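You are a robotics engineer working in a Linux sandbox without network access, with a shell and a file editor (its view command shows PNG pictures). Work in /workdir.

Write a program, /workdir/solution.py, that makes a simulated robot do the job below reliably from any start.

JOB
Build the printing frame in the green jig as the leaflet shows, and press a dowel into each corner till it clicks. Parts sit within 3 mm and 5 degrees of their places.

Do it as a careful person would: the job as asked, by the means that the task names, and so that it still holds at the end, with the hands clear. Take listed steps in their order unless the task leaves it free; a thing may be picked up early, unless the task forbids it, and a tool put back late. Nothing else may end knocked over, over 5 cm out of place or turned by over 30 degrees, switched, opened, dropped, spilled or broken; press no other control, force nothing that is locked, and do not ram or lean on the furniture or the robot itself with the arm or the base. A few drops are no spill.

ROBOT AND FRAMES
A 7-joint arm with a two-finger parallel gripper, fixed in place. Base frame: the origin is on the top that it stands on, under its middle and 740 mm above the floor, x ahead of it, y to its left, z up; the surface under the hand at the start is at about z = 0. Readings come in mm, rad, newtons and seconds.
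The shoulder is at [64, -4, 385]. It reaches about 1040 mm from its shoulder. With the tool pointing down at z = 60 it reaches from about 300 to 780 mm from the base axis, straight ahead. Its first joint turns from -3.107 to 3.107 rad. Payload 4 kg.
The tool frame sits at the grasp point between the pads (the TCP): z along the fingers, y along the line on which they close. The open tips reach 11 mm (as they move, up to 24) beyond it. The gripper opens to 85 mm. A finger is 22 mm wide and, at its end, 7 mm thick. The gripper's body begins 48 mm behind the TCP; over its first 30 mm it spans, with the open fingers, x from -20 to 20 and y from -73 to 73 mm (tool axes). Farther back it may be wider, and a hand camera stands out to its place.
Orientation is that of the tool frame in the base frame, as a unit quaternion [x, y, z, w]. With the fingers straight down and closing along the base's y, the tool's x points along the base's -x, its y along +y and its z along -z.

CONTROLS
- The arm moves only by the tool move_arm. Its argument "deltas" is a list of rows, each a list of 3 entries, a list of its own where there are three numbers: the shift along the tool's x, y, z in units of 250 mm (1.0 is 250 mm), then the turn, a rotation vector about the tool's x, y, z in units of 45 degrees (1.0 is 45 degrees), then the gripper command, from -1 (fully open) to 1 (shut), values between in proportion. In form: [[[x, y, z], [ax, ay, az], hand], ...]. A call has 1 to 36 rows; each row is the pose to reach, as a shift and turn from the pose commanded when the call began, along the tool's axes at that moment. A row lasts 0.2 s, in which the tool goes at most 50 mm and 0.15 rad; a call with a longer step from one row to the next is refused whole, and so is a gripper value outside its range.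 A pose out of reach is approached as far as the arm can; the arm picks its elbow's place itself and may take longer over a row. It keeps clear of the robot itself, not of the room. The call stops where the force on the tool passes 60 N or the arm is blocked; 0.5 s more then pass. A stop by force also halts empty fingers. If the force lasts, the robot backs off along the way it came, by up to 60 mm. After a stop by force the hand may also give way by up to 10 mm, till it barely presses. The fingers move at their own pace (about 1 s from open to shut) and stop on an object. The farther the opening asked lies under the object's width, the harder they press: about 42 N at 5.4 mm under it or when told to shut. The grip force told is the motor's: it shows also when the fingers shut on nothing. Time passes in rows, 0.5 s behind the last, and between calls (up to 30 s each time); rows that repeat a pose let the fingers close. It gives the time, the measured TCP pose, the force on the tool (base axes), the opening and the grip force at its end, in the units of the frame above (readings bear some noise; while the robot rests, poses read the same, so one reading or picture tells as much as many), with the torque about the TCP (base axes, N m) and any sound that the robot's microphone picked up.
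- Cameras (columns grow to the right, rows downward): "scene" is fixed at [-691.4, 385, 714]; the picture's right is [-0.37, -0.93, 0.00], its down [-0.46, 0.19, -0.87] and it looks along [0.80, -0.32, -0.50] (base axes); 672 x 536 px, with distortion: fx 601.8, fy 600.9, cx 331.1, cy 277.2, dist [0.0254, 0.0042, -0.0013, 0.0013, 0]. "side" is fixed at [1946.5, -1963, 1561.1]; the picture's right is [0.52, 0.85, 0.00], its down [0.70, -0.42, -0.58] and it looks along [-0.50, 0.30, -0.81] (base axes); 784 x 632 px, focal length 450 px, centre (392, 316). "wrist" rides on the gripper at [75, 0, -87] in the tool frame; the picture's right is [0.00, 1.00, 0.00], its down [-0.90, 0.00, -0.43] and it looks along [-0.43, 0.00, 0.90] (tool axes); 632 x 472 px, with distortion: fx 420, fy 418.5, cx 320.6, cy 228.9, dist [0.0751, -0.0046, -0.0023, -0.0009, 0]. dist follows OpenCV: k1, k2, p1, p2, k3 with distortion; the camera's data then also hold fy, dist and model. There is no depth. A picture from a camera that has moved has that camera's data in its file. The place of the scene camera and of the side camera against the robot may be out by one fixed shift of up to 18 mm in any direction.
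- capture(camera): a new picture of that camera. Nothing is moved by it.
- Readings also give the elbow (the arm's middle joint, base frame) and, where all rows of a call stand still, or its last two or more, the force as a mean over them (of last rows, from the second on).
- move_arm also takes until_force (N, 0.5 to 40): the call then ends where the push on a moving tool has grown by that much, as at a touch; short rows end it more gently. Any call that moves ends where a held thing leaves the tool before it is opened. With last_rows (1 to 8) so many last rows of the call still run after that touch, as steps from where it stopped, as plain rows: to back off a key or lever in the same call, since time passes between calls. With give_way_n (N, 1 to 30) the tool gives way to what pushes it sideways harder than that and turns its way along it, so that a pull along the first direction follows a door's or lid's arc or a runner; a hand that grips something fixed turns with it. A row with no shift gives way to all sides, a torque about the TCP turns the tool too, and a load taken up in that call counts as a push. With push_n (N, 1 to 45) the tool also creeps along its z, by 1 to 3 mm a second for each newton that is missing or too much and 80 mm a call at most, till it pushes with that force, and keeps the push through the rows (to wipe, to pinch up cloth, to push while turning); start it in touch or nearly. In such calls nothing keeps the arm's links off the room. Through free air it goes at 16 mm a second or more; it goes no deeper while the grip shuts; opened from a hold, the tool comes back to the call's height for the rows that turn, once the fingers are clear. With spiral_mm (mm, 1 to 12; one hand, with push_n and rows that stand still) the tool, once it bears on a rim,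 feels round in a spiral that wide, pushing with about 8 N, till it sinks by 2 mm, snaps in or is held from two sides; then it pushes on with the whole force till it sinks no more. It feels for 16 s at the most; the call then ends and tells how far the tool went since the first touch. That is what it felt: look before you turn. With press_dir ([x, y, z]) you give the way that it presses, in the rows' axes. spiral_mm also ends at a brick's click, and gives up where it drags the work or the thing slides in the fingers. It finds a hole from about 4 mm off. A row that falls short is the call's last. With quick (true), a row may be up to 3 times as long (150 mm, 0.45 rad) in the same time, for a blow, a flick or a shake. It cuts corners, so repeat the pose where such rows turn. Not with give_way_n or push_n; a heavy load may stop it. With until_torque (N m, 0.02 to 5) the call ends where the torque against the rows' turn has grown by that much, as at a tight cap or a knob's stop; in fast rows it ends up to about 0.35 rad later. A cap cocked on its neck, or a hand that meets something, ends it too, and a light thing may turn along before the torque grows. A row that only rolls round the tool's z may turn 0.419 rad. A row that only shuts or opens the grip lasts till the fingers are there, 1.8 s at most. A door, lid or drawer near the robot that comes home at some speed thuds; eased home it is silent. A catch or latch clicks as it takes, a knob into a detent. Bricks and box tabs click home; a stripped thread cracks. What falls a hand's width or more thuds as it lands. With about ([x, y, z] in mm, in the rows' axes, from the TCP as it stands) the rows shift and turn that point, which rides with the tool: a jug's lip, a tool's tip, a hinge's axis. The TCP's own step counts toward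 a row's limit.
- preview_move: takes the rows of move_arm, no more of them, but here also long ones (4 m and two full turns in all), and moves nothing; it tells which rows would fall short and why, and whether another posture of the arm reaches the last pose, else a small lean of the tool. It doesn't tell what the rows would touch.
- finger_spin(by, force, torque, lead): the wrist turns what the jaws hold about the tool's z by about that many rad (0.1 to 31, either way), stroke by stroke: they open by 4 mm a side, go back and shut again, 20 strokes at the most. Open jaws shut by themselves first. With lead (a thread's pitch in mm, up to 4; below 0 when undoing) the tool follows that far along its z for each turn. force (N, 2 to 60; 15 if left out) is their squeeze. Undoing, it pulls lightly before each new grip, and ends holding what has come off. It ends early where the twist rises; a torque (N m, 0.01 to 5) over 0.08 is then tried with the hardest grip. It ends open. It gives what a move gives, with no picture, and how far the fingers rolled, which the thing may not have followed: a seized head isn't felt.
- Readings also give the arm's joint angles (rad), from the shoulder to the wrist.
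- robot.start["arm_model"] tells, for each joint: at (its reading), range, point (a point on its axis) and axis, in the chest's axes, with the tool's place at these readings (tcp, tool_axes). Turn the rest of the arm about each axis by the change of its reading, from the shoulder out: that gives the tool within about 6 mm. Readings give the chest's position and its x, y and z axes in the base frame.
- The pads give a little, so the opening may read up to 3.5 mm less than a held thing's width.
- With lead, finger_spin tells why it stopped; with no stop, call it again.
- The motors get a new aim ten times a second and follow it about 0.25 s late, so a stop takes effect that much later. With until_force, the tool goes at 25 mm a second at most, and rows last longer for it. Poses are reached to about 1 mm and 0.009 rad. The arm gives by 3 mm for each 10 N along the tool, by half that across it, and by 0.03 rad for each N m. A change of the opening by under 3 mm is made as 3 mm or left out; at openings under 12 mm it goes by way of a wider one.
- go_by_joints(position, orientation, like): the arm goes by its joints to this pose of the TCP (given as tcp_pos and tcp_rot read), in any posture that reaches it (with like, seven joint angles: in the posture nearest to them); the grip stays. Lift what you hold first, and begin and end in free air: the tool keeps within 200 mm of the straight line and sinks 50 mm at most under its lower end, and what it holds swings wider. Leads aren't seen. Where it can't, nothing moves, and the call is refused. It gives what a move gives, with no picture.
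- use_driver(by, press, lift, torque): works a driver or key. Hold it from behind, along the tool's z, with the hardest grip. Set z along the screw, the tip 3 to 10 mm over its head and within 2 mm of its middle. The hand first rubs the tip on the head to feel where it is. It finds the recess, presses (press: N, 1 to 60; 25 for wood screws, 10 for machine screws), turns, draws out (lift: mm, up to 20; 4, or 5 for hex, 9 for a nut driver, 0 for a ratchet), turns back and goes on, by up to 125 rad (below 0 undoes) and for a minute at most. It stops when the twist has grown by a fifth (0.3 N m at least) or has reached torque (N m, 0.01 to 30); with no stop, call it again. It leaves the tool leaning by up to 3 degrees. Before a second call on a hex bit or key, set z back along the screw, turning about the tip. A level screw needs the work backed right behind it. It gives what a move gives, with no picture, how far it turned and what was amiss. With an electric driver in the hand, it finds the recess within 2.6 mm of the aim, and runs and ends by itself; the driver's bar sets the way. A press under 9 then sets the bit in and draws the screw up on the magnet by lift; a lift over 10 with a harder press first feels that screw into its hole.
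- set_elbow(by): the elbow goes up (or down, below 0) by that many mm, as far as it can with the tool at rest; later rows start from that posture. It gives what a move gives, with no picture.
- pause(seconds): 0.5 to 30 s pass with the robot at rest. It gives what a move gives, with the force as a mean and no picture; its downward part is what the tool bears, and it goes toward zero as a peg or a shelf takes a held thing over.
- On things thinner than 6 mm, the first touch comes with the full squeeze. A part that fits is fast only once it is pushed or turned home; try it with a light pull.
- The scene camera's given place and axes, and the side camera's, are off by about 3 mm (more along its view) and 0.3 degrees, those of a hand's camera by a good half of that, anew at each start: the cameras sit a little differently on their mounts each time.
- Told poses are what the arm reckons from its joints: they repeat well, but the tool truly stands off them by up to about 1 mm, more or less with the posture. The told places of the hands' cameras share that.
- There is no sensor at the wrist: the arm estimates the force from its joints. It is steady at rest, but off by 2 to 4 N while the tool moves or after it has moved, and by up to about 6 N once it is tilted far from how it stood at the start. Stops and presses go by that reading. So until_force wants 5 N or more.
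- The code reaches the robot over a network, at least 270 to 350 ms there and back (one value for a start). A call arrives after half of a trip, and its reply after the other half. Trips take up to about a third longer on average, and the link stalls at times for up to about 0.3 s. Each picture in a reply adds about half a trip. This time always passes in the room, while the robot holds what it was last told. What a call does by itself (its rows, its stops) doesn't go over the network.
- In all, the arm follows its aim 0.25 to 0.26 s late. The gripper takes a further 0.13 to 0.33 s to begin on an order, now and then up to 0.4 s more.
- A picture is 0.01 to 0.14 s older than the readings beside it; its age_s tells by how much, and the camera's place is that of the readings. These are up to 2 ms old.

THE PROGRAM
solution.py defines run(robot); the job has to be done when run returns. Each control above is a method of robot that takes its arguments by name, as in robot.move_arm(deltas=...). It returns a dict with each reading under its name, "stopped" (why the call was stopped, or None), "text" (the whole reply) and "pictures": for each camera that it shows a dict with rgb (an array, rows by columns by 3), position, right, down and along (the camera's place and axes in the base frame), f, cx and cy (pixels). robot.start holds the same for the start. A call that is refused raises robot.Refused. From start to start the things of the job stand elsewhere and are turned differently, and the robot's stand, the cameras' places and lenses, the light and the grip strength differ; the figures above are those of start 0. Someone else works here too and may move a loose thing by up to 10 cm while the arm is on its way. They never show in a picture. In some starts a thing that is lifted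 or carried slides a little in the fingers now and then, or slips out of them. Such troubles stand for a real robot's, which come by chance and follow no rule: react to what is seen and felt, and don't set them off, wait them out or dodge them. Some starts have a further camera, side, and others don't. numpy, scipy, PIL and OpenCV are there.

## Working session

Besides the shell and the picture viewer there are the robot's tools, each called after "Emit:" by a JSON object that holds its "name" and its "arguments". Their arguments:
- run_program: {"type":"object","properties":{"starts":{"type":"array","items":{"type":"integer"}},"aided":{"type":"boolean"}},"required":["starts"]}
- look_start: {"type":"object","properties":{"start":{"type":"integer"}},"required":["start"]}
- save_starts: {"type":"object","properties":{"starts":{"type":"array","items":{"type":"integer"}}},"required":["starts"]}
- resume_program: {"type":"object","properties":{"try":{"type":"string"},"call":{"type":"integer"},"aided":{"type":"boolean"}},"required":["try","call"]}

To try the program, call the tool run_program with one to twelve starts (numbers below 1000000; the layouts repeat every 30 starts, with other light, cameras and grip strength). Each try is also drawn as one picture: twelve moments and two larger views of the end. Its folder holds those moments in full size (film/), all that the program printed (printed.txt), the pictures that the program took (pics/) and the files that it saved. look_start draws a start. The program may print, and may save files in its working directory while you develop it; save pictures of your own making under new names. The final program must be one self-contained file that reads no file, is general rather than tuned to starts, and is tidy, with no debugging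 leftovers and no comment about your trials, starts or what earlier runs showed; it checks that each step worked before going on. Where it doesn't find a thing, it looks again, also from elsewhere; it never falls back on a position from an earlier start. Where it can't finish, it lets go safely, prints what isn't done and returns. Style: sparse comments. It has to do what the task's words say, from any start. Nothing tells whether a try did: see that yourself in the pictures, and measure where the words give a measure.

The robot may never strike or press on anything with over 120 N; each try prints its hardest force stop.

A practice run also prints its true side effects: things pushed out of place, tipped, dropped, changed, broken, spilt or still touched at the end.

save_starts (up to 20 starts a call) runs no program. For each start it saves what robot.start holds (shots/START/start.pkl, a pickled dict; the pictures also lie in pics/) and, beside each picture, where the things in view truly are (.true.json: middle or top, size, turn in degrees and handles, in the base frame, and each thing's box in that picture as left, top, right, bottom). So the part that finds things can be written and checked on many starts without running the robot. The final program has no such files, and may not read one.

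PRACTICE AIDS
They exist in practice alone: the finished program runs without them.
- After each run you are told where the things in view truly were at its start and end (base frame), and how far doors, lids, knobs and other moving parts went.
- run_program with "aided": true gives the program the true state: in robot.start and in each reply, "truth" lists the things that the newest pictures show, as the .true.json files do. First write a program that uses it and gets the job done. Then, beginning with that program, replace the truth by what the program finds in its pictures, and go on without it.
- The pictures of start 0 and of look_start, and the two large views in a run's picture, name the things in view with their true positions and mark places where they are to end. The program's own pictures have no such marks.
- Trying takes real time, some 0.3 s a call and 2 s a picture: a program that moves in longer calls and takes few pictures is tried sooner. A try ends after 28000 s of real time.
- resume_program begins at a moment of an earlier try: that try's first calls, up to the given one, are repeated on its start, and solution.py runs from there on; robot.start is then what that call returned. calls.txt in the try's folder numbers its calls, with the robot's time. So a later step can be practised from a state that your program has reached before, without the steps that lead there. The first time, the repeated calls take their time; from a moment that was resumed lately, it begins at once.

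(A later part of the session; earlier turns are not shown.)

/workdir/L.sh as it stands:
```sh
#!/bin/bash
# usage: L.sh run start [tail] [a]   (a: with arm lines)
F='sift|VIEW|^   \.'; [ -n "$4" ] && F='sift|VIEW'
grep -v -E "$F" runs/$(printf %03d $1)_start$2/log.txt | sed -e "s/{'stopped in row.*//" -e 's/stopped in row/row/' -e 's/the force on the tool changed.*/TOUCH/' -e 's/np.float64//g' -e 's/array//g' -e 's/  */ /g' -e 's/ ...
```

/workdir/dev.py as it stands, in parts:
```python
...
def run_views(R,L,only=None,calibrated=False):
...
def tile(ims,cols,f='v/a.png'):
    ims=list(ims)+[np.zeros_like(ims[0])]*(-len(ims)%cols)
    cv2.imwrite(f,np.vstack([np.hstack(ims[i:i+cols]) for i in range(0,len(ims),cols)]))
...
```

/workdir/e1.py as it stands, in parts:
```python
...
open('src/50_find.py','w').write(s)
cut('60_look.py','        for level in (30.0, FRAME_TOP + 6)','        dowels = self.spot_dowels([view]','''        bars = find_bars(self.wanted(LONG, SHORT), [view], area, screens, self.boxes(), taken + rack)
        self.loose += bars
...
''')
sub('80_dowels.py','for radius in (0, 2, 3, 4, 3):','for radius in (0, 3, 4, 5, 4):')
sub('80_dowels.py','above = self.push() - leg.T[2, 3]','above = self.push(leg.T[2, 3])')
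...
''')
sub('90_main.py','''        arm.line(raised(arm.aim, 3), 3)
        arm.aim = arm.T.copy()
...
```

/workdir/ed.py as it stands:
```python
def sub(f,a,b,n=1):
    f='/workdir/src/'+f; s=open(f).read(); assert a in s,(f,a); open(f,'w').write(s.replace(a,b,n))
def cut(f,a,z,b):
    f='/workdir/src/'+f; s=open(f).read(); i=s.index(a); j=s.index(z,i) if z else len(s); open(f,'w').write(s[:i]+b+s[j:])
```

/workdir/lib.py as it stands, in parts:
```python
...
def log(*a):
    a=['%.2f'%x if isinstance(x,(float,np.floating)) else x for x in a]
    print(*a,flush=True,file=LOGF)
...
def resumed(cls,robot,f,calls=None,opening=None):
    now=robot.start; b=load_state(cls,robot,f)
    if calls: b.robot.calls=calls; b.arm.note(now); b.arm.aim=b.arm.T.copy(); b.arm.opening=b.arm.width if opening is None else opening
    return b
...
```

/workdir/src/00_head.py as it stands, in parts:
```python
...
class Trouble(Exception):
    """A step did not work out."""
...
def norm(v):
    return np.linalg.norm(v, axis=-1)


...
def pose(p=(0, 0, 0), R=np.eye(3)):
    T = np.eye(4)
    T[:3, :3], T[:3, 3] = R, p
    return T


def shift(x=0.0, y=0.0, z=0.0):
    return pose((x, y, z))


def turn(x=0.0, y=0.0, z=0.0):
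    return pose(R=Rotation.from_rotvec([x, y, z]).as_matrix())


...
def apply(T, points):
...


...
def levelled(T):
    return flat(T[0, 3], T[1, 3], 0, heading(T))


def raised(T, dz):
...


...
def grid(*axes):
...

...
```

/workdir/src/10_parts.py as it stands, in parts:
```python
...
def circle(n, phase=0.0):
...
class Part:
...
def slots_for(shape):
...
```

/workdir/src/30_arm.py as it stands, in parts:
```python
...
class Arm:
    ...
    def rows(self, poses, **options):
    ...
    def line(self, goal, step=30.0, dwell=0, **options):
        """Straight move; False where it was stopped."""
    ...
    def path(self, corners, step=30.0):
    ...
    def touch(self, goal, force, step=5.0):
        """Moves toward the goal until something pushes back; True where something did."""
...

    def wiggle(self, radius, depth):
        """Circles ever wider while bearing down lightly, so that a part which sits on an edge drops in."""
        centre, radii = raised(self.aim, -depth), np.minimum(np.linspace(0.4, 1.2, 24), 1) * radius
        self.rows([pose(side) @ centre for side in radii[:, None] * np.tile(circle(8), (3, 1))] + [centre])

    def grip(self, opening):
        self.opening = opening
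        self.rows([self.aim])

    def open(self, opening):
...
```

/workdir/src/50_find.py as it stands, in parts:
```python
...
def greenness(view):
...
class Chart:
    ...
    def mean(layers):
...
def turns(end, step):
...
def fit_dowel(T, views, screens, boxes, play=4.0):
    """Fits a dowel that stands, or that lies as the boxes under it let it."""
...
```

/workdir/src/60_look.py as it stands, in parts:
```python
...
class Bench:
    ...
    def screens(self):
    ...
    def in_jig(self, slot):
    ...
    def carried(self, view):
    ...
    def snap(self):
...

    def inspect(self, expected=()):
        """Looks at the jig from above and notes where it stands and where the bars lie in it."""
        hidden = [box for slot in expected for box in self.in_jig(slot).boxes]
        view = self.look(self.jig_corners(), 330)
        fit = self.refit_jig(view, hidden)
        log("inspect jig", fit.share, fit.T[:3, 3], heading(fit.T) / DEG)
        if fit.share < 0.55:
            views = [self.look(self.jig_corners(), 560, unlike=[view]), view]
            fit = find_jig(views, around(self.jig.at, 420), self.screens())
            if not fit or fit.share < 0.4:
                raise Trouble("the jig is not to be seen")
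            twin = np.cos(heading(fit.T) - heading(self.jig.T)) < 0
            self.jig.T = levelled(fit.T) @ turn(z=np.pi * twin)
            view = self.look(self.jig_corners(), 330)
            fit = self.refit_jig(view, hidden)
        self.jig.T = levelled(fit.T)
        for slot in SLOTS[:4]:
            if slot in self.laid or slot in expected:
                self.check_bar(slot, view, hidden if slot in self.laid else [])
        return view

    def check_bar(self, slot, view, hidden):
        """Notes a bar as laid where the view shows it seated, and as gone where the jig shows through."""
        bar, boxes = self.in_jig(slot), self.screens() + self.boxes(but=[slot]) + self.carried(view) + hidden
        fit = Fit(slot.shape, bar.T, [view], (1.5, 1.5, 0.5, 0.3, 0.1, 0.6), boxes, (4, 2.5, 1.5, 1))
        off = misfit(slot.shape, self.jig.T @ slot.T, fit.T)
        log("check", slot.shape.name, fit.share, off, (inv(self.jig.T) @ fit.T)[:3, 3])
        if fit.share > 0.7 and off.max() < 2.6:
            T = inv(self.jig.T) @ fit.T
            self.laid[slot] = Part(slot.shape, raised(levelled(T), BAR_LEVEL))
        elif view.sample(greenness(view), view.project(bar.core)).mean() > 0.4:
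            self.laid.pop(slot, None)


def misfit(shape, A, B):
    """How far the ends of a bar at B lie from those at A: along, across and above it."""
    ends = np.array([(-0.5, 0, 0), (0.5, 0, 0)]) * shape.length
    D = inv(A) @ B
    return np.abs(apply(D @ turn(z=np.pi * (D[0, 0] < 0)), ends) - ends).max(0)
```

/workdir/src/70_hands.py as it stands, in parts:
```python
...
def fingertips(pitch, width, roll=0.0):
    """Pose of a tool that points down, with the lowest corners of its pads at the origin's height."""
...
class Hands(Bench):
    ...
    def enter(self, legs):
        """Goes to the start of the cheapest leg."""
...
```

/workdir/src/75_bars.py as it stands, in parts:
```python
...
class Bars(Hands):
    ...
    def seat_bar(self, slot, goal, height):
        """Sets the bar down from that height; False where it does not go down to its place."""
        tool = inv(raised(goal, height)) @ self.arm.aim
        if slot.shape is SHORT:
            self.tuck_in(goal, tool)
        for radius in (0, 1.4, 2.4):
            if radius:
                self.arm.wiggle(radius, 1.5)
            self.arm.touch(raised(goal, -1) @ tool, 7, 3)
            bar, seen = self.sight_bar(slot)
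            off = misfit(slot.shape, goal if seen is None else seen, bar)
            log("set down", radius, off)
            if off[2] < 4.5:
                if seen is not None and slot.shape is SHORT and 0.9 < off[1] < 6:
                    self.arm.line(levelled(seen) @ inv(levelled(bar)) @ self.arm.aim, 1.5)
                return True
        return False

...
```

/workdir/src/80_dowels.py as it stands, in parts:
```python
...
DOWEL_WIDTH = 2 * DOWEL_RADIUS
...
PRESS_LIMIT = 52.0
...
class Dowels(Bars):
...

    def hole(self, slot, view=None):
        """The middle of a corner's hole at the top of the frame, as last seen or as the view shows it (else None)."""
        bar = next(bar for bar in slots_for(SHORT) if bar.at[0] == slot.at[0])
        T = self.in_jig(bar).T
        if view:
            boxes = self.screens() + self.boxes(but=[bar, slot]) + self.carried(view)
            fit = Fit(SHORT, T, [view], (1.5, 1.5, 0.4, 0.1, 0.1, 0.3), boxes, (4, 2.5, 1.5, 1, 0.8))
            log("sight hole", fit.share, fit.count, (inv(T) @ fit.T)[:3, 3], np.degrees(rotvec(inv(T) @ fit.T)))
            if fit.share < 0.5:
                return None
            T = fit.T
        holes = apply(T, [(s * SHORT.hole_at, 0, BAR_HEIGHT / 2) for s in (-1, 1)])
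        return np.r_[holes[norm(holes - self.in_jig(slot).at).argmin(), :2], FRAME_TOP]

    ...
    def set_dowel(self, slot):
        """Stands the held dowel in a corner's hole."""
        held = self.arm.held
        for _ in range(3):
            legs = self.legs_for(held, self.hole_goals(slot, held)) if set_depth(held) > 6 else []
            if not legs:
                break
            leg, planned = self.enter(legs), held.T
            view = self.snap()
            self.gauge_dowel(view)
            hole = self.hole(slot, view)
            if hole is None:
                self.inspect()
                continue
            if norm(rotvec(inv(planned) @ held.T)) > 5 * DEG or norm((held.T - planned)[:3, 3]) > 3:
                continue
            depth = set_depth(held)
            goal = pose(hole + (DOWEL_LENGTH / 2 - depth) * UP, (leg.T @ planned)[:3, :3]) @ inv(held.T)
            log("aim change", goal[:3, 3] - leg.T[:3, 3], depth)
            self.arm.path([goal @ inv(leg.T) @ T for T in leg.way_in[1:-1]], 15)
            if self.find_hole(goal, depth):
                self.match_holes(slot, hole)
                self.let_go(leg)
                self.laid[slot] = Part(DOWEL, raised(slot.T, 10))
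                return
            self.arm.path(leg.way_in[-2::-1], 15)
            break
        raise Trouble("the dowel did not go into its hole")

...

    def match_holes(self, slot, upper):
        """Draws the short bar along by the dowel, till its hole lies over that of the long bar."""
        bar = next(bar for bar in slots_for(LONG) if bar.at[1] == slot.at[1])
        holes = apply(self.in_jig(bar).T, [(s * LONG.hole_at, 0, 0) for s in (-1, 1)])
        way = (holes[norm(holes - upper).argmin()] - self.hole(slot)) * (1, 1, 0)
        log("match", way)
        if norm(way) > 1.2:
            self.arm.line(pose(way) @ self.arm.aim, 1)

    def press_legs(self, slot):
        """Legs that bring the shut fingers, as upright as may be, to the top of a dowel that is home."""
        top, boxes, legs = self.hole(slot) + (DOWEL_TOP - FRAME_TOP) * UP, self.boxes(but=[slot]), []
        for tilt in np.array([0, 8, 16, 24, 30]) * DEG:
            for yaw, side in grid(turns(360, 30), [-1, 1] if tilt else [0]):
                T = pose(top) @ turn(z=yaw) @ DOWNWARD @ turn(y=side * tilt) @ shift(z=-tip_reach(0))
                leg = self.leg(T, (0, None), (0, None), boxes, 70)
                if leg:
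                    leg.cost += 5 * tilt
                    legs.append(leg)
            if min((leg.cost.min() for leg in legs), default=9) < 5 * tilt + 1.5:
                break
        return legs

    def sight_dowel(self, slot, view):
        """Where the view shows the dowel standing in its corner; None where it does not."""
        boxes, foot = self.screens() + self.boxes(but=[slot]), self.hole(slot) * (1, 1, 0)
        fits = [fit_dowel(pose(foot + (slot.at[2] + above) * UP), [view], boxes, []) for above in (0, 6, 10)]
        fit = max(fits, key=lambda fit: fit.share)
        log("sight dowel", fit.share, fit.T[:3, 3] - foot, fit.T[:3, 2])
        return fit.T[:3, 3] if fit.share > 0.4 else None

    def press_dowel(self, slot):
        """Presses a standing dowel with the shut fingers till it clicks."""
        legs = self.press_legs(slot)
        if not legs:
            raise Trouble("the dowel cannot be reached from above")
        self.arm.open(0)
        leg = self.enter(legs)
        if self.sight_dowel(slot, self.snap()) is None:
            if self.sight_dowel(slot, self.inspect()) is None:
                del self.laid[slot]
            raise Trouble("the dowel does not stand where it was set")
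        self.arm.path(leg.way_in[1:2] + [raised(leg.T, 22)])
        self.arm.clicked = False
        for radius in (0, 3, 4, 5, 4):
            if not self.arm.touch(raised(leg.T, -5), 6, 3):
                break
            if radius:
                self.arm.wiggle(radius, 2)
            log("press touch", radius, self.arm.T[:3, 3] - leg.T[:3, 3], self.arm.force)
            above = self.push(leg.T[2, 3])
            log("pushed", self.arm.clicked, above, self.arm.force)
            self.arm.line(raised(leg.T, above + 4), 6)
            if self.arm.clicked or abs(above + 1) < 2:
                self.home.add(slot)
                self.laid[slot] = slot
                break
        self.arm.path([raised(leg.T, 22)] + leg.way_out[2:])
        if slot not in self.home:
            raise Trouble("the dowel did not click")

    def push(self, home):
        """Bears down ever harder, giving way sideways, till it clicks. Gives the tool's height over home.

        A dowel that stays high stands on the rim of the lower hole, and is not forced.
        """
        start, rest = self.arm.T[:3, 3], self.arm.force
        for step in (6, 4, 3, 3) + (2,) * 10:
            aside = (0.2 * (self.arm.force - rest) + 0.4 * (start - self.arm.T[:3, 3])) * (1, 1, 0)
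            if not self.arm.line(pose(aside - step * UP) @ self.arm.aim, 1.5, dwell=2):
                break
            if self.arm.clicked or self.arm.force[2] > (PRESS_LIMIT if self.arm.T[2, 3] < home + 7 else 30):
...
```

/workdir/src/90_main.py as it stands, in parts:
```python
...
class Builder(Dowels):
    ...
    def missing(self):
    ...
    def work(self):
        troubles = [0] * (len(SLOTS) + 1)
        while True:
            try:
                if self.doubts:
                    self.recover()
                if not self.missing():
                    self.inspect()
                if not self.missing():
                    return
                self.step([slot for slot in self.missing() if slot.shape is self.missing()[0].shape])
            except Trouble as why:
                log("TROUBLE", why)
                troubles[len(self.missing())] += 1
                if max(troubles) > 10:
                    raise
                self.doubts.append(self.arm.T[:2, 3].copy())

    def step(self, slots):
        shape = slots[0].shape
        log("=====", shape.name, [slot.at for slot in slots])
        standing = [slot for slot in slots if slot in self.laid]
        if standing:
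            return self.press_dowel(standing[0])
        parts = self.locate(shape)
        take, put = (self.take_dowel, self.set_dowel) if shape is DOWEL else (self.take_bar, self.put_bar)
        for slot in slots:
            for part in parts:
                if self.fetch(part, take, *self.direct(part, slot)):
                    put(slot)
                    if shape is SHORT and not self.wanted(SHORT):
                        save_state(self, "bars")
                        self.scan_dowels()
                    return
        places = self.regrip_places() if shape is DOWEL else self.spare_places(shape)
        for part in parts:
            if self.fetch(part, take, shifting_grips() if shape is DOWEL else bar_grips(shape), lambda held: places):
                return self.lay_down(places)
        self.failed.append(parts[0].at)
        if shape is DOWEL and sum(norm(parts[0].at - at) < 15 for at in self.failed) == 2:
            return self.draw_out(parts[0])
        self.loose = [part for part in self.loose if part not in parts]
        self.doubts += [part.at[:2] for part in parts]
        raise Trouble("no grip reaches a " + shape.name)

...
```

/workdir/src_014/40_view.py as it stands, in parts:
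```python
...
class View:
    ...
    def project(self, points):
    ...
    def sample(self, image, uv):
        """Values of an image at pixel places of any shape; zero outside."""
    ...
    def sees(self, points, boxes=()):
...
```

View /workdir/v/a.png

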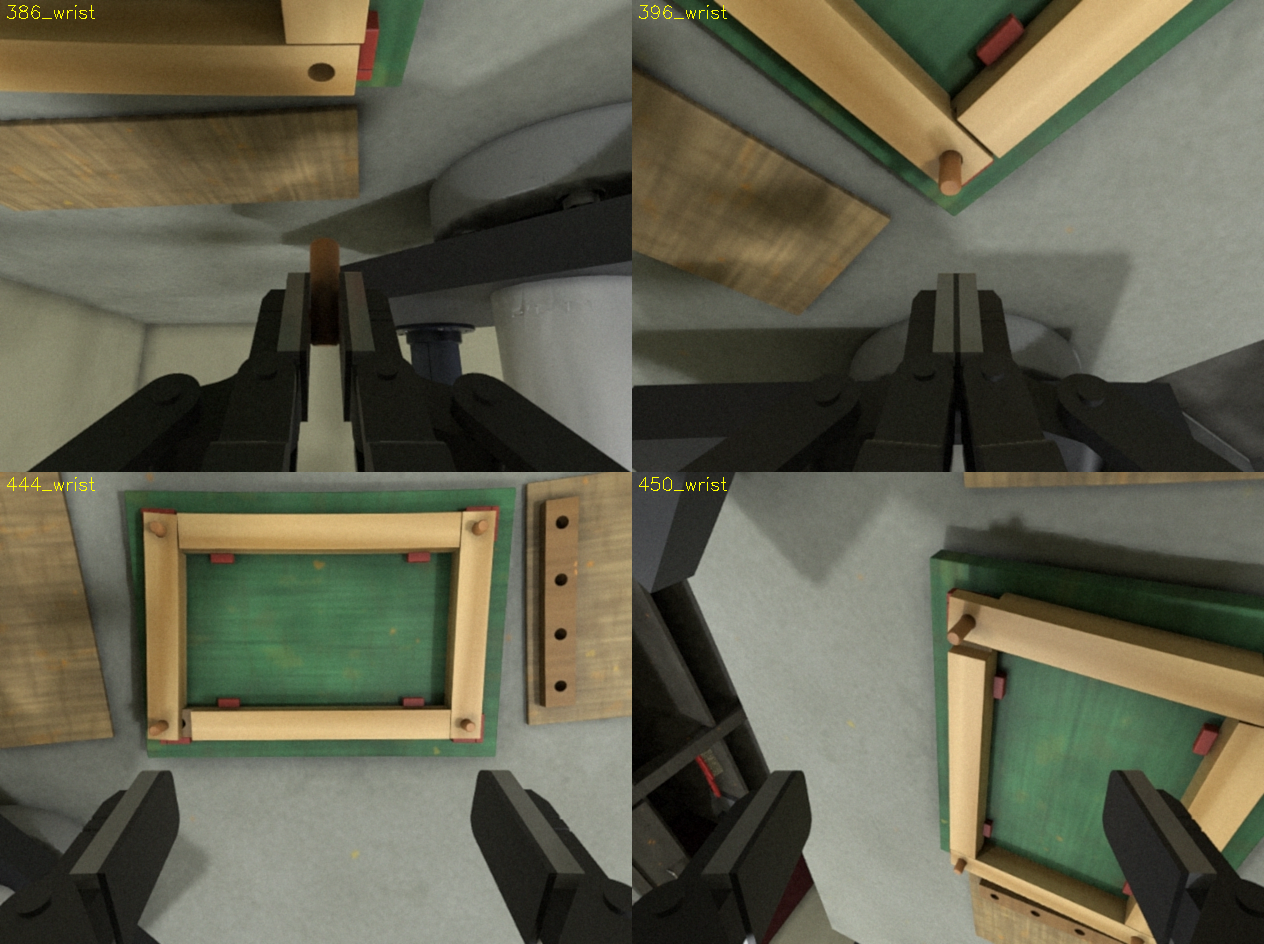

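```bash
cd /workdir; cat > e2.py <<'EOF'
from ed import *
cut('60_look.py','    def check_bar(self','def misfit(','''    def check_bar(self, slot, view, hidden):
        """Notes a bar as laid where the view shows it seated, and as gone where the jig shows through.

        A short bar's ends may swing outward till dowels hold them.
        """
        bar, boxes = self.in_jig(slot), self.screens() + self.boxes(but=[slot]) + self.carried(view) + hidden
        swings = sorted(grid([0, 4, 8, 12], [0, 4, 8, 12]), key=sum) if slot.shape is SHORT and slot in self.laid else []
        fit = None
        for T in [bar.T] + [self.jig.T @ swung(slot, *ends) for ends in swings]:
            if not fit or fit.share < 0.8:
                new = Fit(slot.shape, T, [view], (1.5, 1.5, 0.5, 0.3, 0.1, 0.6), boxes, (4, 2.5, 1.5, 1))
                fit = new if not fit or new.share > fit.share + 0.05 else fit
        off = misfit(slot.shape, self.jig.T @ slot.T, fit.T)
        log("check", slot.shape.name, fit.share, off, (inv(self.jig.T) @ fit.T)[:3, 3])
        if fit.share > 0.7 and (off < (2.6, 15 if swings else 2.6, 2.6)).all():
            T = inv(self.jig.T) @ fit.T
            self.laid[slot] = Part(slot.shape, raised(levelled(T), BAR_LEVEL))
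        elif view.sample(greenness(view), view.project(bar.core)).mean() > 0.4:
            self.laid.pop(slot, None)


def swung(slot, first, second):
    """A short bar's place, with its ends that far outward."""
    outward = np.sign(slot.at[0])
    return shift(outward * (first + second) / 2) @ slot.T @ turn(z=outward * (first - second) / SHORT.length)


''')
cut('80_dowels.py','    def match_holes(self','    def press_legs(','''    def match_holes(self, slot):
        """Draws the short bar along by the dowel in the fingers, till its hole lies over that of the long bar."""
        bar = next(bar for bar in slots_for(LONG) if bar.at[1] == slot.at[1])
        holes, upper = apply(self.in_jig(bar).T, [(s * LONG.hole_at, 0, 0) for s in (-1, 1)]), self.hole(slot)
        way = (holes[norm(holes - upper).argmin()] - upper) * (1, 1, 0)
        log("match", way)
        if norm(way) > 1.2:
            self.arm.line(pose(way) @ self.arm.aim, 1)

    def centre_dowel(self, slot):
        """Takes a dowel that stands on the rim of the lower hole by its head, and feels for that hole."""
        self.inspect()
        upper, boxes, legs = self.hole(slot), self.boxes(but=[slot]), []
        for yaw, pitch in grid(turns(360, 30), np.array([0, -15, 15, -30, 30]) * DEG):
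            T = pose(upper + 8 * UP) @ turn(z=yaw) @ fingertips(pitch, DOWEL_WIDTH)
            legs.append(self.leg(T, (26, None), (26, None), boxes, 70))
        self.arm.open(26)
        leg = self.enter([leg for leg in legs if leg])
        seen = self.hole(slot, self.snap())
        if seen is None:
            raise Trouble("the corner is not to be seen")
        way = [pose(seen - upper) @ T for T in leg.way_in]
        self.arm.path(way[:-1], 15)
        if self.arm.touch(way[-1], 8):
            raise Trouble("the fingers met something beside the dowel")
        self.arm.grip(0)
        if abs(self.arm.width - DOWEL_WIDTH) < 3:
            self.match_holes(slot)
            level = self.arm.aim
            for radius in (1.5, 2.5, 3.5):
                self.arm.aim = level
                self.arm.wiggle(radius, 3.5)
                log("centre", radius, self.arm.T[:3, 3] - level[:3, 3], self.arm.force)
                if self.arm.T[2, 3] < level[2, 3] - 2:
                    break
        self.arm.grip(26)
        self.arm.path(way[-2::-1], 15)
        self.inspect()

''')
sub('80_dowels.py','self.match_holes(slot, hole)','self.match_holes(slot)')
sub('80_dowels.py','''            level = self.arm.aim
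            for radius in (1.5, 2.5, 3.5):
                self.arm.aim = level
                self.arm.wiggle(radius, 3.5)
''','''            level = self.arm.aim
            for radius in (1.5, 2.5, 3.5):
                self.arm.wiggle(raised(level, -3.5), radius)
''')
cut('30_arm.py','    def wiggle(self','    def grip(','''    def wiggle(self, centre, radius):
        """Circles ever wider round a pose that bears down lightly, so that a part which sits on an edge drops in."""
        radii = np.minimum(np.linspace(0.4, 1.2, 24), 1) * radius
        self.rows([pose(side) @ centre for side in radii[:, None] * np.tile(circle(8), (3, 1))] + [centre])

''')
sub('75_bars.py','self.arm.wiggle(radius, 1.5)','self.arm.wiggle(raised(self.arm.aim, -1.5), radius)')
cut('80_dowels.py','    def press_dowel(self',None,'''    def press_dowel(self, slot):
        """Presses a standing dowel with the shut fingers till it clicks."""
        for _ in range(3):
            if self.try_press(slot):
                self.home.add(slot)
                self.laid[slot] = slot
                return
            self.centre_dowel(slot)
        raise Trouble("the dowel did not click")

    def try_press(self, slot):
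        legs = self.press_legs(slot)
        if not legs:
            raise Trouble("the dowel cannot be reached from above")
        self.arm.open(0)
        leg = self.enter(legs)
        view = self.snap()
        hole = self.hole(slot, view)
        if hole is None or not self.dowel_stands(slot, hole, view):
            view = self.inspect()
            if not self.dowel_stands(slot, self.hole(slot), view):
                del self.laid[slot]
            raise Trouble("the dowel does not stand where it was set")
        home = pose(hole - self.hole(slot)) @ leg.T
        self.arm.path([raised(home, 22)], 15)
        self.arm.clicked, done = False, False
        if self.arm.touch(raised(home, -5), 6, 3):
            log("press touch", hole - self.hole(slot), self.arm.T[:3, 3] - home[:3, 3], self.arm.force)
            above = self.push(home[2, 3])
            done = self.arm.clicked or abs(above + 1) < 2
            log("pushed", self.arm.clicked, above, self.arm.force)
        self.arm.line(raised(self.arm.T, 8), 8)
        self.arm.path([raised(home, 22)] + leg.way_out[2:])
        return done

    def push(self, home):
        """Bears down ever harder, giving way sideways, till it clicks. Gives the tool's height over home.

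        A dowel that stays high stands on the rim of the lower hole, and is not forced.
        """
        start, rest = self.arm.T[:3, 3], self.arm.force
        for step in (6, 4, 3, 3) + (2,) * 10:
            aside = (0.2 * (self.arm.force - rest) + 0.4 * (start - self.arm.T[:3, 3])) * (1, 1, 0)
            moved = self.arm.line(pose(aside - step * UP) @ self.arm.aim, 1.5, dwell=2)
            above = self.arm.T[2, 3] - home
            if not moved or self.arm.clicked or above < -4 or self.arm.force[2] > (PRESS_LIMIT if above < 7 else 28):
                break
        return above
''')
cut('80_dowels.py','    def sight_dowel(self','    def press_dowel(','''    def dowel_stands(self, slot, hole, view):
        """Whether the view shows a dowel standing in a corner's hole."""
        boxes = self.screens() + self.boxes(but=[slot])
        fits = [fit_dowel(shift(*hole[:2], slot.at[2] + above), [view], boxes, []) for above in (0, 6, 10)]
        log("sight dowel", [(round(fit.share, 2), fit.T[:3, 3] - hole) for fit in fits])
        return max(fit.share for fit in fits) > 0.4

''')
sub('90_main.py','''                if not self.missing():
                    self.inspect()
                if not self.missing():
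                    return
''','''                if not self.missing():
                    return
''')
sub('90_main.py','''            return self.press_dowel(standing[0])
''','''            self.press_dowel(standing[0])
            return self.inspect()
''')
EOF
python3 e2.py; python3 -c "exec(open('lib.py').read())"; grep STATE runs/022_start2/log.txt; cat main_full.py | head -30; sed -n 895,897p runs/022_start2/log.txt; grep -n -E "^ *4[34][0-9]" runs/022_start2/calls.txt | head -20
```

```text
STATE bars call 132
exec(open('/workdir/lib.py').read())
def run(robot):
    global LOGF
    LOGF=open('log.txt','w')
    b=Dowels(Counted(robot)); t=time.time(); b.take_stock(b.survey()); log('survey time',time.time()-t)
    for slot in SLOTS[:4]:
        log('=====',slot.shape.name,slot.at)
        bar=min((p for p in b.loose if p.shape is slot.shape),key=lambda p:norm(p.at-b.jig.at))
        b.take_bar(bar,slot); b.put_bar(slot)
        if not b.check_bar(slot): print('not seated'); return
    save_state(b,'bars')
    b.scan(around(b.rack.at,150))
    for slot in SLOTS[4:]:
        log('=====',slot.shape.name,slot.at)
        for d in [p for p in b.loose if p.shape is DOWEL]:
            if b.take_dowel(d,lambda:b.choose(d,setting_grips(d),lambda held:b.hole_goals(slot,held),DOWEL_RELEASE)): break
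        else:
            print('no dowel'); return
        b.set_dowel(slot); b.press_dowel(slot)
    b.inspect()
    print('done',time.time()-t)
check long bar 1.00 [0.81 0.75 0.44] [ 0.8  86.54 32.48]
check short bar 0.88 [0.14 0.4  0.25] [-135.77   -0.14   33.15]
check short bar 0.35 [0.23 2.69 0.05] [138.41   0.23  32.95]
430:430 875.8 s move_arm
431:431 877.6 s move_arm
432:432 881.0 s go_by_joints
433:433 883.7 s go_by_joints
434:434 884.0 s capture
435:435 888.0 s go_by_joints
436:436 890.8 s go_by_joints
437:437 891.1 s capture
438:438 894.8 s go_by_joints
439:439 897.7 s go_by_joints
440:440 898.0 s capture
441:441 901.4 s go_by_joints
442:442 901.7 s capture
443:443 906.3 s move_arm
444:444 909.1 s go_by_joints
445:445 912.2 s go_by_joints
446:446 912.5 s capture
447:447 913.8 s move_arm
448:448 915.6 s move_arm
449:449 918.9 s go_by_joints
```

```bash
cd /workdir; grep -E " (775.6|689.9) s" runs/022_start2/calls.txt; cat > solution.py <<'EOF'
exec(open('/workdir/lib.py').read())
def run(robot):
    global LOGF
    LOGF=open('log.txt','w'); t=time.time()
    b=resumed(Builder,robot,'/workdir/runs/022_start2/state_bars.pkl',calls=400)
    b.loose=[]
    for s in SLOTS[4:7]: b.home.add(s); b.laid[s]=s
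    b.laid[SLOTS[7]]=Part(DOWEL,raised(SLOTS[7].T,10))
    b.doubts=[b.jig.at[:2]]
    try: b.work()
    except Trouble as why: print('Stopped:',why)
    LOGF.close(); T=[l[8:].strip() for l in open('log.txt') if l.startswith('TROUBLE')]
    print('missing',len(b.missing()),'troubles',T[:6],len(T),'real %d s'%(time.time()-t))
EOF
```

```text
342 689.9 s move_arm
385 775.6 s move_arm
```

```bash
cd /workdir; cat > e2.py <<'EOF'
from ed import *
sub('80_dowels.py','''    def hole(self, slot, view=None):''','''    def inspect(self, expected=()):
        view = super().inspect(expected)
        for slot in slots_for(DOWEL):
            if slot in self.laid and slot not in self.home:
                self.note_standing(slot)
        return view

    def note_standing(self, slot):
        self.laid[slot] = Part(DOWEL, inv(self.jig.T) @ pose(self.hole(slot) + 5 * UP))

    def hole(self, slot, view=None):''')
sub('80_dowels.py','self.laid[slot] = Part(DOWEL, raised(slot.T, 10))','self.note_standing(slot)')
EOF
python3 e2.py
```

```text
(no output)
```

Emit:
{"name": "resume_program", "arguments": {"try": "022_start2", "call": 385}}

```text
start 2: the program ran to its end; ended at 894 s after 55 calls; force stops 1, the hardest at 60 N; side effects: none; picture: runs/023_start2/film.png
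truly, at the start (base frame, mm): frame jig middle [435.0, -25.0, 16.0], turned -45.0 degrees; long frame bar middle [234.0, 237.0, 18.0], turned 50.0 degrees; short frame bar middle [676.0, -196.0, 18.0], turned 42.0 degrees; long frame bar middle [285.0, 195.0, 18.0], turned 50.0 degrees; short frame bar middle [708.0, -251.0, 18.0], turned 50.0 degrees; long bar board middle [260.0, 216.0, 3.0], turned -40.0 degrees; frame leaflet middle [655.0, 148.0, 133.0], turned -41.0 degrees
truly, at the end (base frame, mm): frame jig middle [435.0, -25.0, 16.0], turned -45.0 degrees; long frame bar middle [374.0, -86.0, 33.0], turned -45.0 degrees; short frame bar middle [531.0, -121.0, 33.0], turned 45.0 degrees; long frame bar middle [495.0, 36.0, 33.0], turned -45.0 degrees; short frame bar middle [338.0, 71.0, 33.0], turned -135.0 degrees; beech dowel middle [398.0, 132.0, 41.0], turned 129.0 degrees; beech dowel middle [591.0, -60.0, 41.0], turned -144.0 degrees; beech dowel middle [278.0, 10.0, 41.0], turned 53.0 degrees; beech dowel middle [470.0, -183.0, 46.0], turned -116.0 degrees; frame leaflet middle [655.0, 148.0, 133.0], turned -41.0 degrees; dowel board middle [659.0, -211.0, 9.0], turned -40.0 degrees
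missing 0 troubles [] 0 real 185 s
```

```bash
cd /workdir; sed -n 645,668p runs/022_start2/log.txt | sed -e "s/{'stopped in row.*//" -e 's/  */ /g' | cut -c1-220; ./L.sh 23 2 70 a | cut -c1-140
```

```text
left [-0.01 -0. -0.35] [-0.1 1. -1.1]
match [-0.99 -0.12 -0. ]
 . 446.10 [ 471. -162.6 71.3] [-0. -0.71 -0.71] F [-0.1 1. -1. ] w 20.50 {'stops so far': '1, the hardest at 60 N'}
 . 448.40 [ 470.9 -162.5 151.3] [-0. -0.7 -0.71] F [-0.6 1.6 -3.4] w 20.50 {'stops so far': '1, the hardest at 60 N'}
===== dowel [array([-136. , 86. , 40.5]), array([136. , -86. , 40.5]), array([136. , 86. , 40.5])]
 . 450.60 [ 470.8 -162.4 151.3] [-0. -0.71 -0.71] F [-0.8 1.8 -3.7] w 0.00 {'stops so far': '1, the hardest at 60 N'}
 . 453.40 [ 422.4 -166.8 151.3] [-0.22 -0.34 -0.91] F [-0.3 0.7 -2.2] w 0.00 {'stops so far': '1, the hardest at 60 N'}
 . 455.90 [ 472.4 -182.2 152.4] [ 0. 0.01 -1. ] F [-0.3 0.3 -1.6] w 0.00 {'stops so far': '1, the hardest at 60 N'}
VIEW 47 [ 472.15 -182.04 152.09] axis [ 0. 0. -1.] w 0.00
sight dowel 0.95 [-2.3 -0.2 46.7] [-0. -0. 1.]
 . 457.90 [ 471.2 -182.1 103.4] [-0. 0.01 -1. ] F [-0.2 0.7 -0.1] w 0.00 {'stops so far': '1, the hardest at 60 N'}
 . 460.40 [ 472.2 -182.4 89.1] [ 0. 0. -1.] F [ 0. -0.3 1.5] w 0.00 stopped in row 8: the force on the tool changed by as much as was aske {'stops so far': '1, the hardest at 60 N', 'stopped in row 8': "the force on the 
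 . 461.80 [ 472.1 -181.5 87.6] [-0. 0.01 -1. ] F [-0.2 -0.1 -1.8] w 0.00 stopped in row 3: the force on the tool changed by as much as was aske {'stops so far': '1, the hardest at 60 N', 'stopped in row 3': "the force on
 . 463.20 [ 471.7 -182.2 87.4] [-0. 0.01 -1. ] F [ 0.7 0.5 -0.4] w 0.00 stopped in row 3: the force on the tool changed by as much as was aske {'stops so far': '1, the hardest at 60 N', 'stopped in row 3': "the force on 
press touch 0 [ 0.2 -0.16 5.7 ] [ 0.7 0.5 -0.4]
 . 465.20 [ 472.7 -183. 87.1] [ 0. 0. -1.] F [-1. -0.1 11.3] w 0.00 {'stops so far': '1, the hardest at 60 N'}
 . 467.10 [ 473.1 -183.6 85.8] [ 0.01 0. -1. ] F [-0.7 -0.2 15.8] w 0.00 {'stops so far': '1, the hardest at 60 N'}
 . 468.90 [ 472.1 -182.8 81.1] [ 0.01 0. -1. ] F [-1.7 0.8 12.6] w 0.00 {'heard': 'snap', 'stops so far': '1, the hardest at 60 N'}
pushed True -0.60 [-1.7 0.8 12.6]
 . 470.20 [ 471.6 -181.9 85.6] [ 0. 0. -1.] F [-0.5 0.8 -1.6] w 0.00 {'stops so far': '1, the hardest at 60 N'}
 . 471.90 [ 471.7 -182. 152. ] [ 0. 0. -1.] F [-0.6 -0.1 -1.5] w 0.00 {'stops so far': '1, the hardest at 60 N'}
===== dowel [array([136. , -86. , 40.5]), array([136. , 86. , 40.5])]
choose [ 579.91 -169.31 11. ] None
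choose [ 798.11 -217. 5. ] None
===== dowel [([136. , 86. , 40.5])]
 . 793.10 [401.5 -61.6 328.8] [0.2 0.2 -0.96] F [1. 1. -1.8] w 0.00 {'stops so far': '1, the hardest at 60 N'}
 . 795.70 [355. 2.8 239.5] [-0.07 0.2 -0.98] F [1.6 0.6 1.5] w 0.00 {'stops so far': '1, the hardest at 60 N'}
 . 798.10 [277.1 18.7 150.5] [-0.28 -0. -0.96] F [-0.6 0.8 -0.6] w 0.00 {'stops so far': '1, the hardest at 60 N'}
sight hole 0.71 69 [-0.04 -0.14 0.06] [0.01 -0.01 0.01]
sight dowel [((0.94), ([-3.78, -0.23, -0.49])), ((0.98), ([-1.63, -0.16, 2.76])), ((0.98), ([-0.42, -0.16, 4.65]))]
 . 800.30 [276.8 18.7 102.8] [-0.28 -0. -0.96] F [0.8 1.2 0.5] w 0.00 {'stops so far': '1, the hardest at 60 N'}
 . 802.40 [277. 19.3 91.] [-0.28 0. -0.96] F [-0.6 -0.1 0.6] w 0.00 row 6: TOUCH
 . 803.70 [277.1 19.4 90.9] [-0.28 0. -0.96] F [-0.3 0.5 0.6] w 0.00 row 2: TOUCH
press touch [-0.05 0.13 0.] [0.04 0.33 10.14] [-0.3 0.5 0.6]
 . 805.70 [277.7 19.5 90.2] [-0.28 0. -0.96] F [0. 1. 18.] w 0.00 {'stops so far': '1, the hardest at 60 N'}
 . 807.60 [277.3 19.5 90.1] [-0.28 0. -0.96] F [-0.3 1.2 27.3] w 0.00 {'stops so far': '1, the hardest at 60 N'}
 . 809.40 [277.3 19.6 90.] [-0.28 0. -0.96] F [0. 1.3 36.2] w 0.00 {'stops so far': '1, the hardest at 60 N'}
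pushed False 9.24 [0. 1.3 36.2]
 . 810.80 [277.4 19.5 97.5] [-0.27 0. -0.96] F [-0.1 0.9 -2.3] w 0.00 {'stops so far': '1, the hardest at 60 N'}
 . 812.50 [277. 19.1 150.3] [-0.27 0. -0.96] F [0.6 0.4 -2.] w 0.00 {'stops so far': '1, the hardest at 60 N'}
 . 814.70 [277.4 19.1 150.2] [-0.27 -0. -0.96] F [0.6 0.4 -1.9] w 85.10 {'stops so far': '1, the hardest at 60 N'}
 . 817.20 [356.3 -0.2 239.3] [-0.06 0.19 -0.98] F [-0.2 1. 0.5] w 85.10 {'stops so far': '1, the hardest at 60 N'}
 . 819.90 [402.3 -61.5 329.4] [0.2 0.2 -0.96] F [-1.5 1. -1.7] w 85.10 {'stops so far': '1, the hardest at 60 N'}
inspect jig 0.91 [435.39 -25.37 -0.06] 134.98
check long bar 0.99 [0.84 0.96 0.54] [0.84 -86.65 32.36]
check long bar 0.97 [0.56 0.72 0.19] [0.56 86.7 32.74]
check short bar 0.85 [0.08 0.33 0.27] [-135.81 0.08 33.16]
check short bar 0.89 [0.69 12.63 0.17] [142.56 -0.51 33.06]
 . 824.10 [402.1 -61.4 328.8] [0.2 0.2 -0.96] F [-1.4 0.9 -1.6] w 26.20 {'stops so far': '1, the hardest at 60 N'}
 . 827.00 [347.1 2.3 238.6] [-0.21 0.08 -0.97] F [-0.1 1.4 0.9] w 26.20 {'stops so far': '1, the hardest at 60 N'}
 . 829.90 [281.2 25.5 149.1] [-0.43 -0.25 -0.87] F [-0.5 1. -0.6] w 26.20 {'stops so far': '1, the hardest at 60 N'}
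sight hole 0.75 53 [0.04 -0.32 -0.04] [0.01 -0. 0.08]
 . 832.20 [280.7 24.7 96.5] [-0.43 -0.25 -0.86] F [-0.3 1.1 -0.6] w 26.20 {'stops so far': '1, the hardest at 60 N'}
 . 833.80 [281.4 25. 79.7] [-0.43 -0.25 -0.87] F [-0.1 2.4 -0.1] w 26.20 {'stops so far': '1, the hardest at 60 N'}
 . 835.60 [281.2 25. 79.7] [-0.43 -0.25 -0.87] F [-0.2 2.3 0.] w 9.90 {'stops so far': '1, the hardest at 60 N'}
match [6.95 -8.92 -0.]
 . 838.90 [288.2 15.9 79.8] [-0.43 -0.25 -0.87] F [-0.4 1.6 0.3] w 9.90 {'stops so far': '1, the hardest at 60 N'}
 . 844.70 [288. 16.1 77.6] [-0.43 -0.25 -0.86] F [0.2 1.4 1.8] w 9.90 {'stops so far': '1, the hardest at 60 N'}
centre 1.50 [0.07 -0.06 -1.94] [0.2 1.4 1.8]
 . 850.50 [288.1 15.7 77.4] [-0.43 -0.26 -0.86] F [0.9 0.4 0.9] w 9.90 {'stops so far': '1, the hardest at 60 N'}
centre 2.50 [0.17 -0.46 -2.14] [0.9 0.4 0.9]
 . 852.00 [288. 15.6 76.3] [-0.43 -0.26 -0.86] F [-0.9 2.2 -2.2] w 25.80 {'stops so far': '1, the hardest at 60 N'}
 . 854.00 [281.3 25. 150.] [-0.43 -0.25 -0.87] F [-1. 1.2 -2.1] w 25.80 {'stops so far': '1, the hardest at 60 N'}
 . 856.10 [280.8 25.4 149.7] [-0.43 -0.26 -0.86] F [-0.8 1.2 -2.] w 85.10 {'stops so far': '1, the hardest at 60 N'}
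 . 859.10 [348.5 2.9 239.8] [-0.21 0.08 -0.97] F [-0.7 1.3 -1.5] w 85.10 {'stops so far': '1, the hardest at 60 N'}
 . 862.00 [402.2 -61.4 328.8] [0.19 0.2 -0.96] F [-0.4 1.3 -1.] w 85.10 {'stops so far': '1, the hardest at 60 N'}
inspect jig 0.86 [435.18 -25.61 -0.25] 134.96
check long bar 0.89 [1.31 0.52 0.24] [1.31 -85.82 33.13]
check long bar 0.79 [0.11 0.81 0.15] [-0.11 86.75 32.8]
check short bar 0.87 [0.33 0.69 0.24] [-136.2 0.32 33.12]
check short bar 0.74 [1.24 0.7 0.58] [135.99 1.24 33.46]
 . 866.60 [402.1 -61.1 329.] [0.19 0.2 -0.96] F [0.2 0.2 -0.8] w 0.00 {'stops so far': '1, the hardest at 60 N'}
 . 869.20 [358. -5.1 239.6] [-0.06 0.19 -0.98] F [0.5 -0.1 0.7] w 0.00 {'stops so far': '1, the hardest at 60 N'}
 . 871.60 [283.5 8.5 150.9] [-0.28 0. -0.96] F [2. 0.6 0.1] w 0.00 {'stops so far': '1, the hardest at 60 N'}
sight hole 0.73 71 [-0.58 -0.43 0.22] [-0. -0.02 -0.06]
sight dowel [((0.94), ([-5.02, 0.21, -1.61])), ((0.97), ([-2.51, 0.17, 2.11])), ((0.95), ([-0.87, 0.09, 4.58]))]
 . 873.80 [284.1 8.9 102.7] [-0.28 0. -0.96] F [-0.6 1.6 -0.3] w 0.00 {'stops so far': '1, the hardest at 60 N'}
 . 875.90 [285.3 9.4 89.8] [-0.28 0. -0.96] F [1.3 1.4 0.2] w 0.00 row 7: TOUCH
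 . 877.20 [284.9 8.8 89.] [-0.28 0. -0.96] F [0.2 0.2 -1.] w 0.00 row 2: TOUCH
press touch [0.04 0.78 0.] [0.41 -0.54 8.24] [0.2 0.2 -1.]
 . 879.50 [285.5 9.8 86.1] [-0.27 0. -0.96] F [1.1 -0.3 10.4] w 0.00 {'stops so far': '1, the hardest at 60 N'}
 . 881.30 [286.7 9.2 84.7] [-0.27 0.01 -0.96] F [2. 0.8 17.1] w 0.00 {'stops so far': '1, the hardest at 60 N'}
 . 883.10 [285.4 9. 81.2] [-0.27 0. -0.96] F [2.1 1. 15.] w 0.00 {'heard': 'snap', 'stops so far': '1, the hardest at 60 N'}
pushed True 0.44 [2.1 1. 15.]
 . 884.30 [285.4 9. 89.4] [-0.28 0. -0.96] F [0.7 1.3 -1.2] w 0.00 {'stops so far': '1, the hardest at 60 N'}
 . 886.00 [284.3 8.5 150.8] [-0.27 0. -0.96] F [-0.7 0.5 -2.8] w 0.00 {'stops so far': '1, the hardest at 60 N'}
 . 888.20 [284.2 8.5 150.6] [-0.28 0. -0.96] F [-0.3 0.6 -2.2] w 85.10 {'stops so far': '1, the hardest at 60 N'}
 . 890.70 [358.3 -7.5 239.9] [-0.06 0.19 -0.98] F [0.1 0. -0.6] w 85.10 {'stops so far': '1, the hardest at 60 N'}
 . 893.30 [401.5 -61. 328.9] [0.2 0.2 -0.96] F [-0.9 0.2 -0.8] w 85.10 {'stops so far': '1, the hardest at 60 N'}
inspect jig 0.87 [435.22 -25.45 -0.07] 134.98
check long bar 0.89 [1.08 0.43 0.38] [1.08 -85.9 32.55]
check long bar 0.89 [0.32 0.8 0.33] [0.32 86.79 33.23]
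check short bar 0.92 [0.53 0.61 0.43] [-136.17 0.53 33.32]
check short bar 0.78 [0.84 0.78 0.61] [135.98 0.84 33.51]
```

View /workdir/runs/023_start2/film.png

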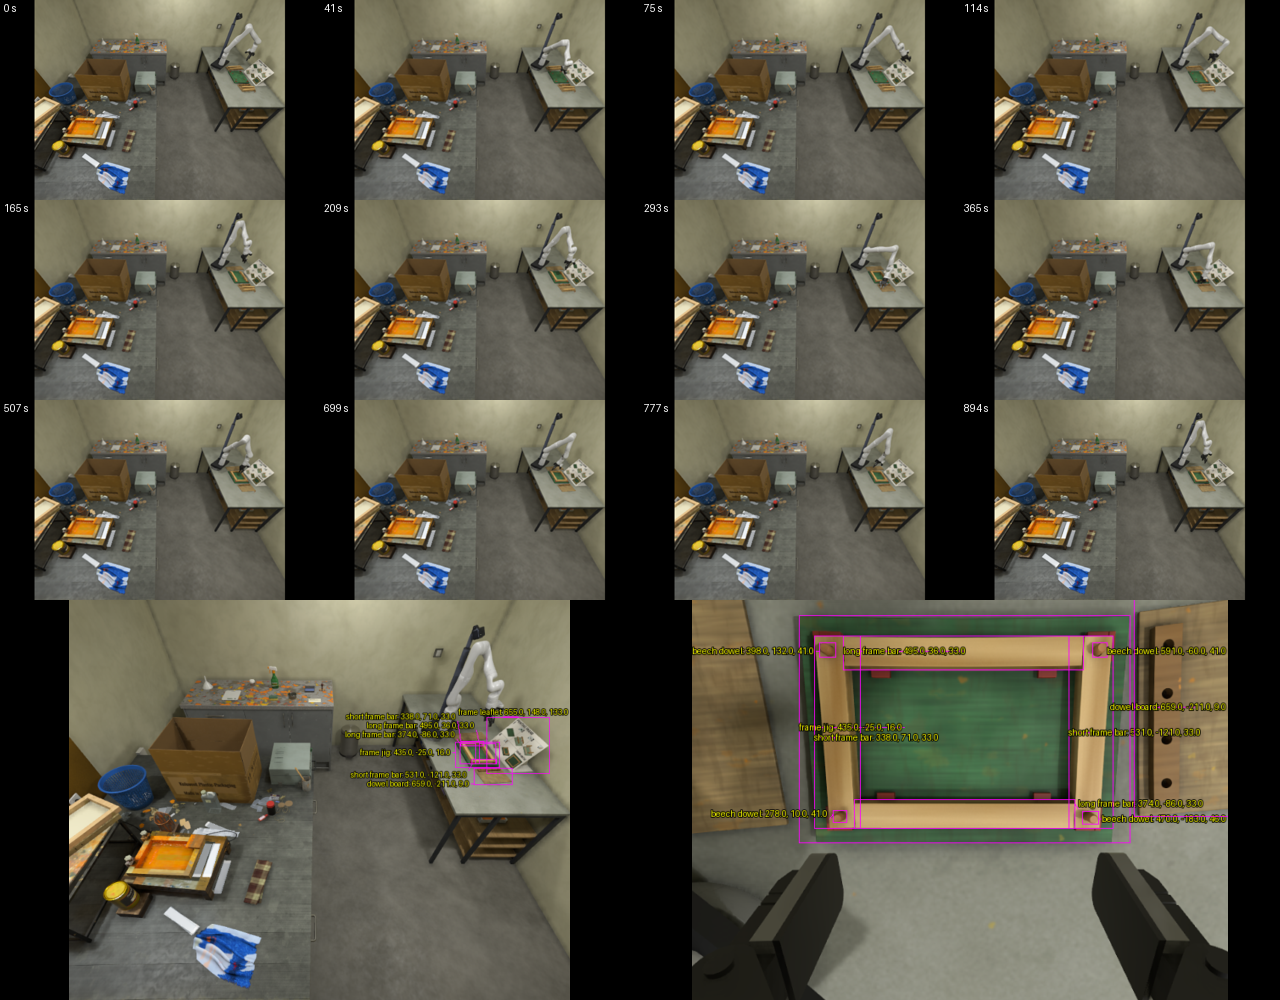

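```bash
cd /workdir; cat > t13.py <<'EOF'
exec(open('lib.py').read()); from dev import *
L=globals(); R='runs/022_start2'
cam,V=run_views(R,L,only=range(44,66),calibrated=True)
ims=[]
for i in range(44,66):
    v=V[i]; p=np.array([[470.5,-182.5,57.5],[470.5,-182.5,45],[470.5,-182.5,63]])
    if v.sees(p,STAND).all():
        uv=v.project(p); s=5
        im=cv2.getRectSubPix(np.clip(v.raw*1.25,0,255).astype(np.uint8)[...,::-1].copy(),(60,60),tuple(map(float,uv[0])))
        im=cv2.resize(im,None,fx=s,fy=s,interpolation=cv2.INTER_CUBIC)
        for q,c in zip(uv,[(0,255,0),(255,0,0),(0,0,255)]):
            cv2.circle(im,tuple(np.round((q-uv[0]+30)*s).astype(int)),3,c,-1)
        cv2.putText(im,'%d %s'%(i,os.path.basename(v.file)[:4]),(5,18),0,0.6,(0,255,255),1); ims.append(im)
tile(ims,4)
EOF
python3 t13.py; grep -n -E "VIEW (4[6-9]|5[0-8])|pushed" runs/022_start2/log.txt | cut -c1-90
```

```text
563:pushed True -0.30 [-1.1  0.3  1.2]
637:VIEW 46 [ 470.88 -162.04  151.24] axis [-0.   -0.71 -0.71] w 9.90
653:VIEW 47 [ 472.15 -182.04  152.09] axis [ 0.  0. -1.] w 0.00
663:pushed True -0.60 [-1.7  0.8 12.6]
674:VIEW 48 [ 573.72 -164.45  108.9 ] axis [-0. -0. -1.] w 48.60
696:VIEW 49 [433.54  22.67 248.22] axis [-0.   -0.28 -0.96] w 84.70
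717:VIEW 50 [448.8  -38.96 126.22] axis [-0.49  0.51 -0.71] w 44.80
734:VIEW 51 [385.37 145.51 151.26] axis [ 0.5  -0.5  -0.71] w 9.90
750:VIEW 52 [399.61 132.14 151.4 ] axis [ 0. -0. -1.] w 0.00
760:pushed True -0.70 [-2.1  0.5 20.1]
769:VIEW 53 [ 800.62 -217.53  105.14] axis [ 0.25 -0.06 -0.97] w 51.30
789:VIEW 54 [434.15  22.9  247.89] axis [ 0.   -0.28 -0.96] w 85.10
806:VIEW 55 [453.45 -28.03 126.14] axis [-0.7   0.07 -0.71] w 45.20
820:VIEW 56 [293.13  -4.24 151.71] axis [-0.5   0.5  -0.71] w 9.90
836:VIEW 57 [285.71   9.52 150.71] axis [-0.28  0.   -0.96] w 0.00
845:pushed False 8.54 [ 2.4 -2.5 33. ]
854:pushed False 7.84 [ 3.9 -3.7 36.3]
863:pushed False 7.14 [ 2.4 -2.9 37.5]
882:pushed False -12.06 [ 0.1  1.1 49.2]
892:VIEW 58 [401.93 -61.07 329.04] axis [ 0.19  0.19 -0.96] w 84.70
```

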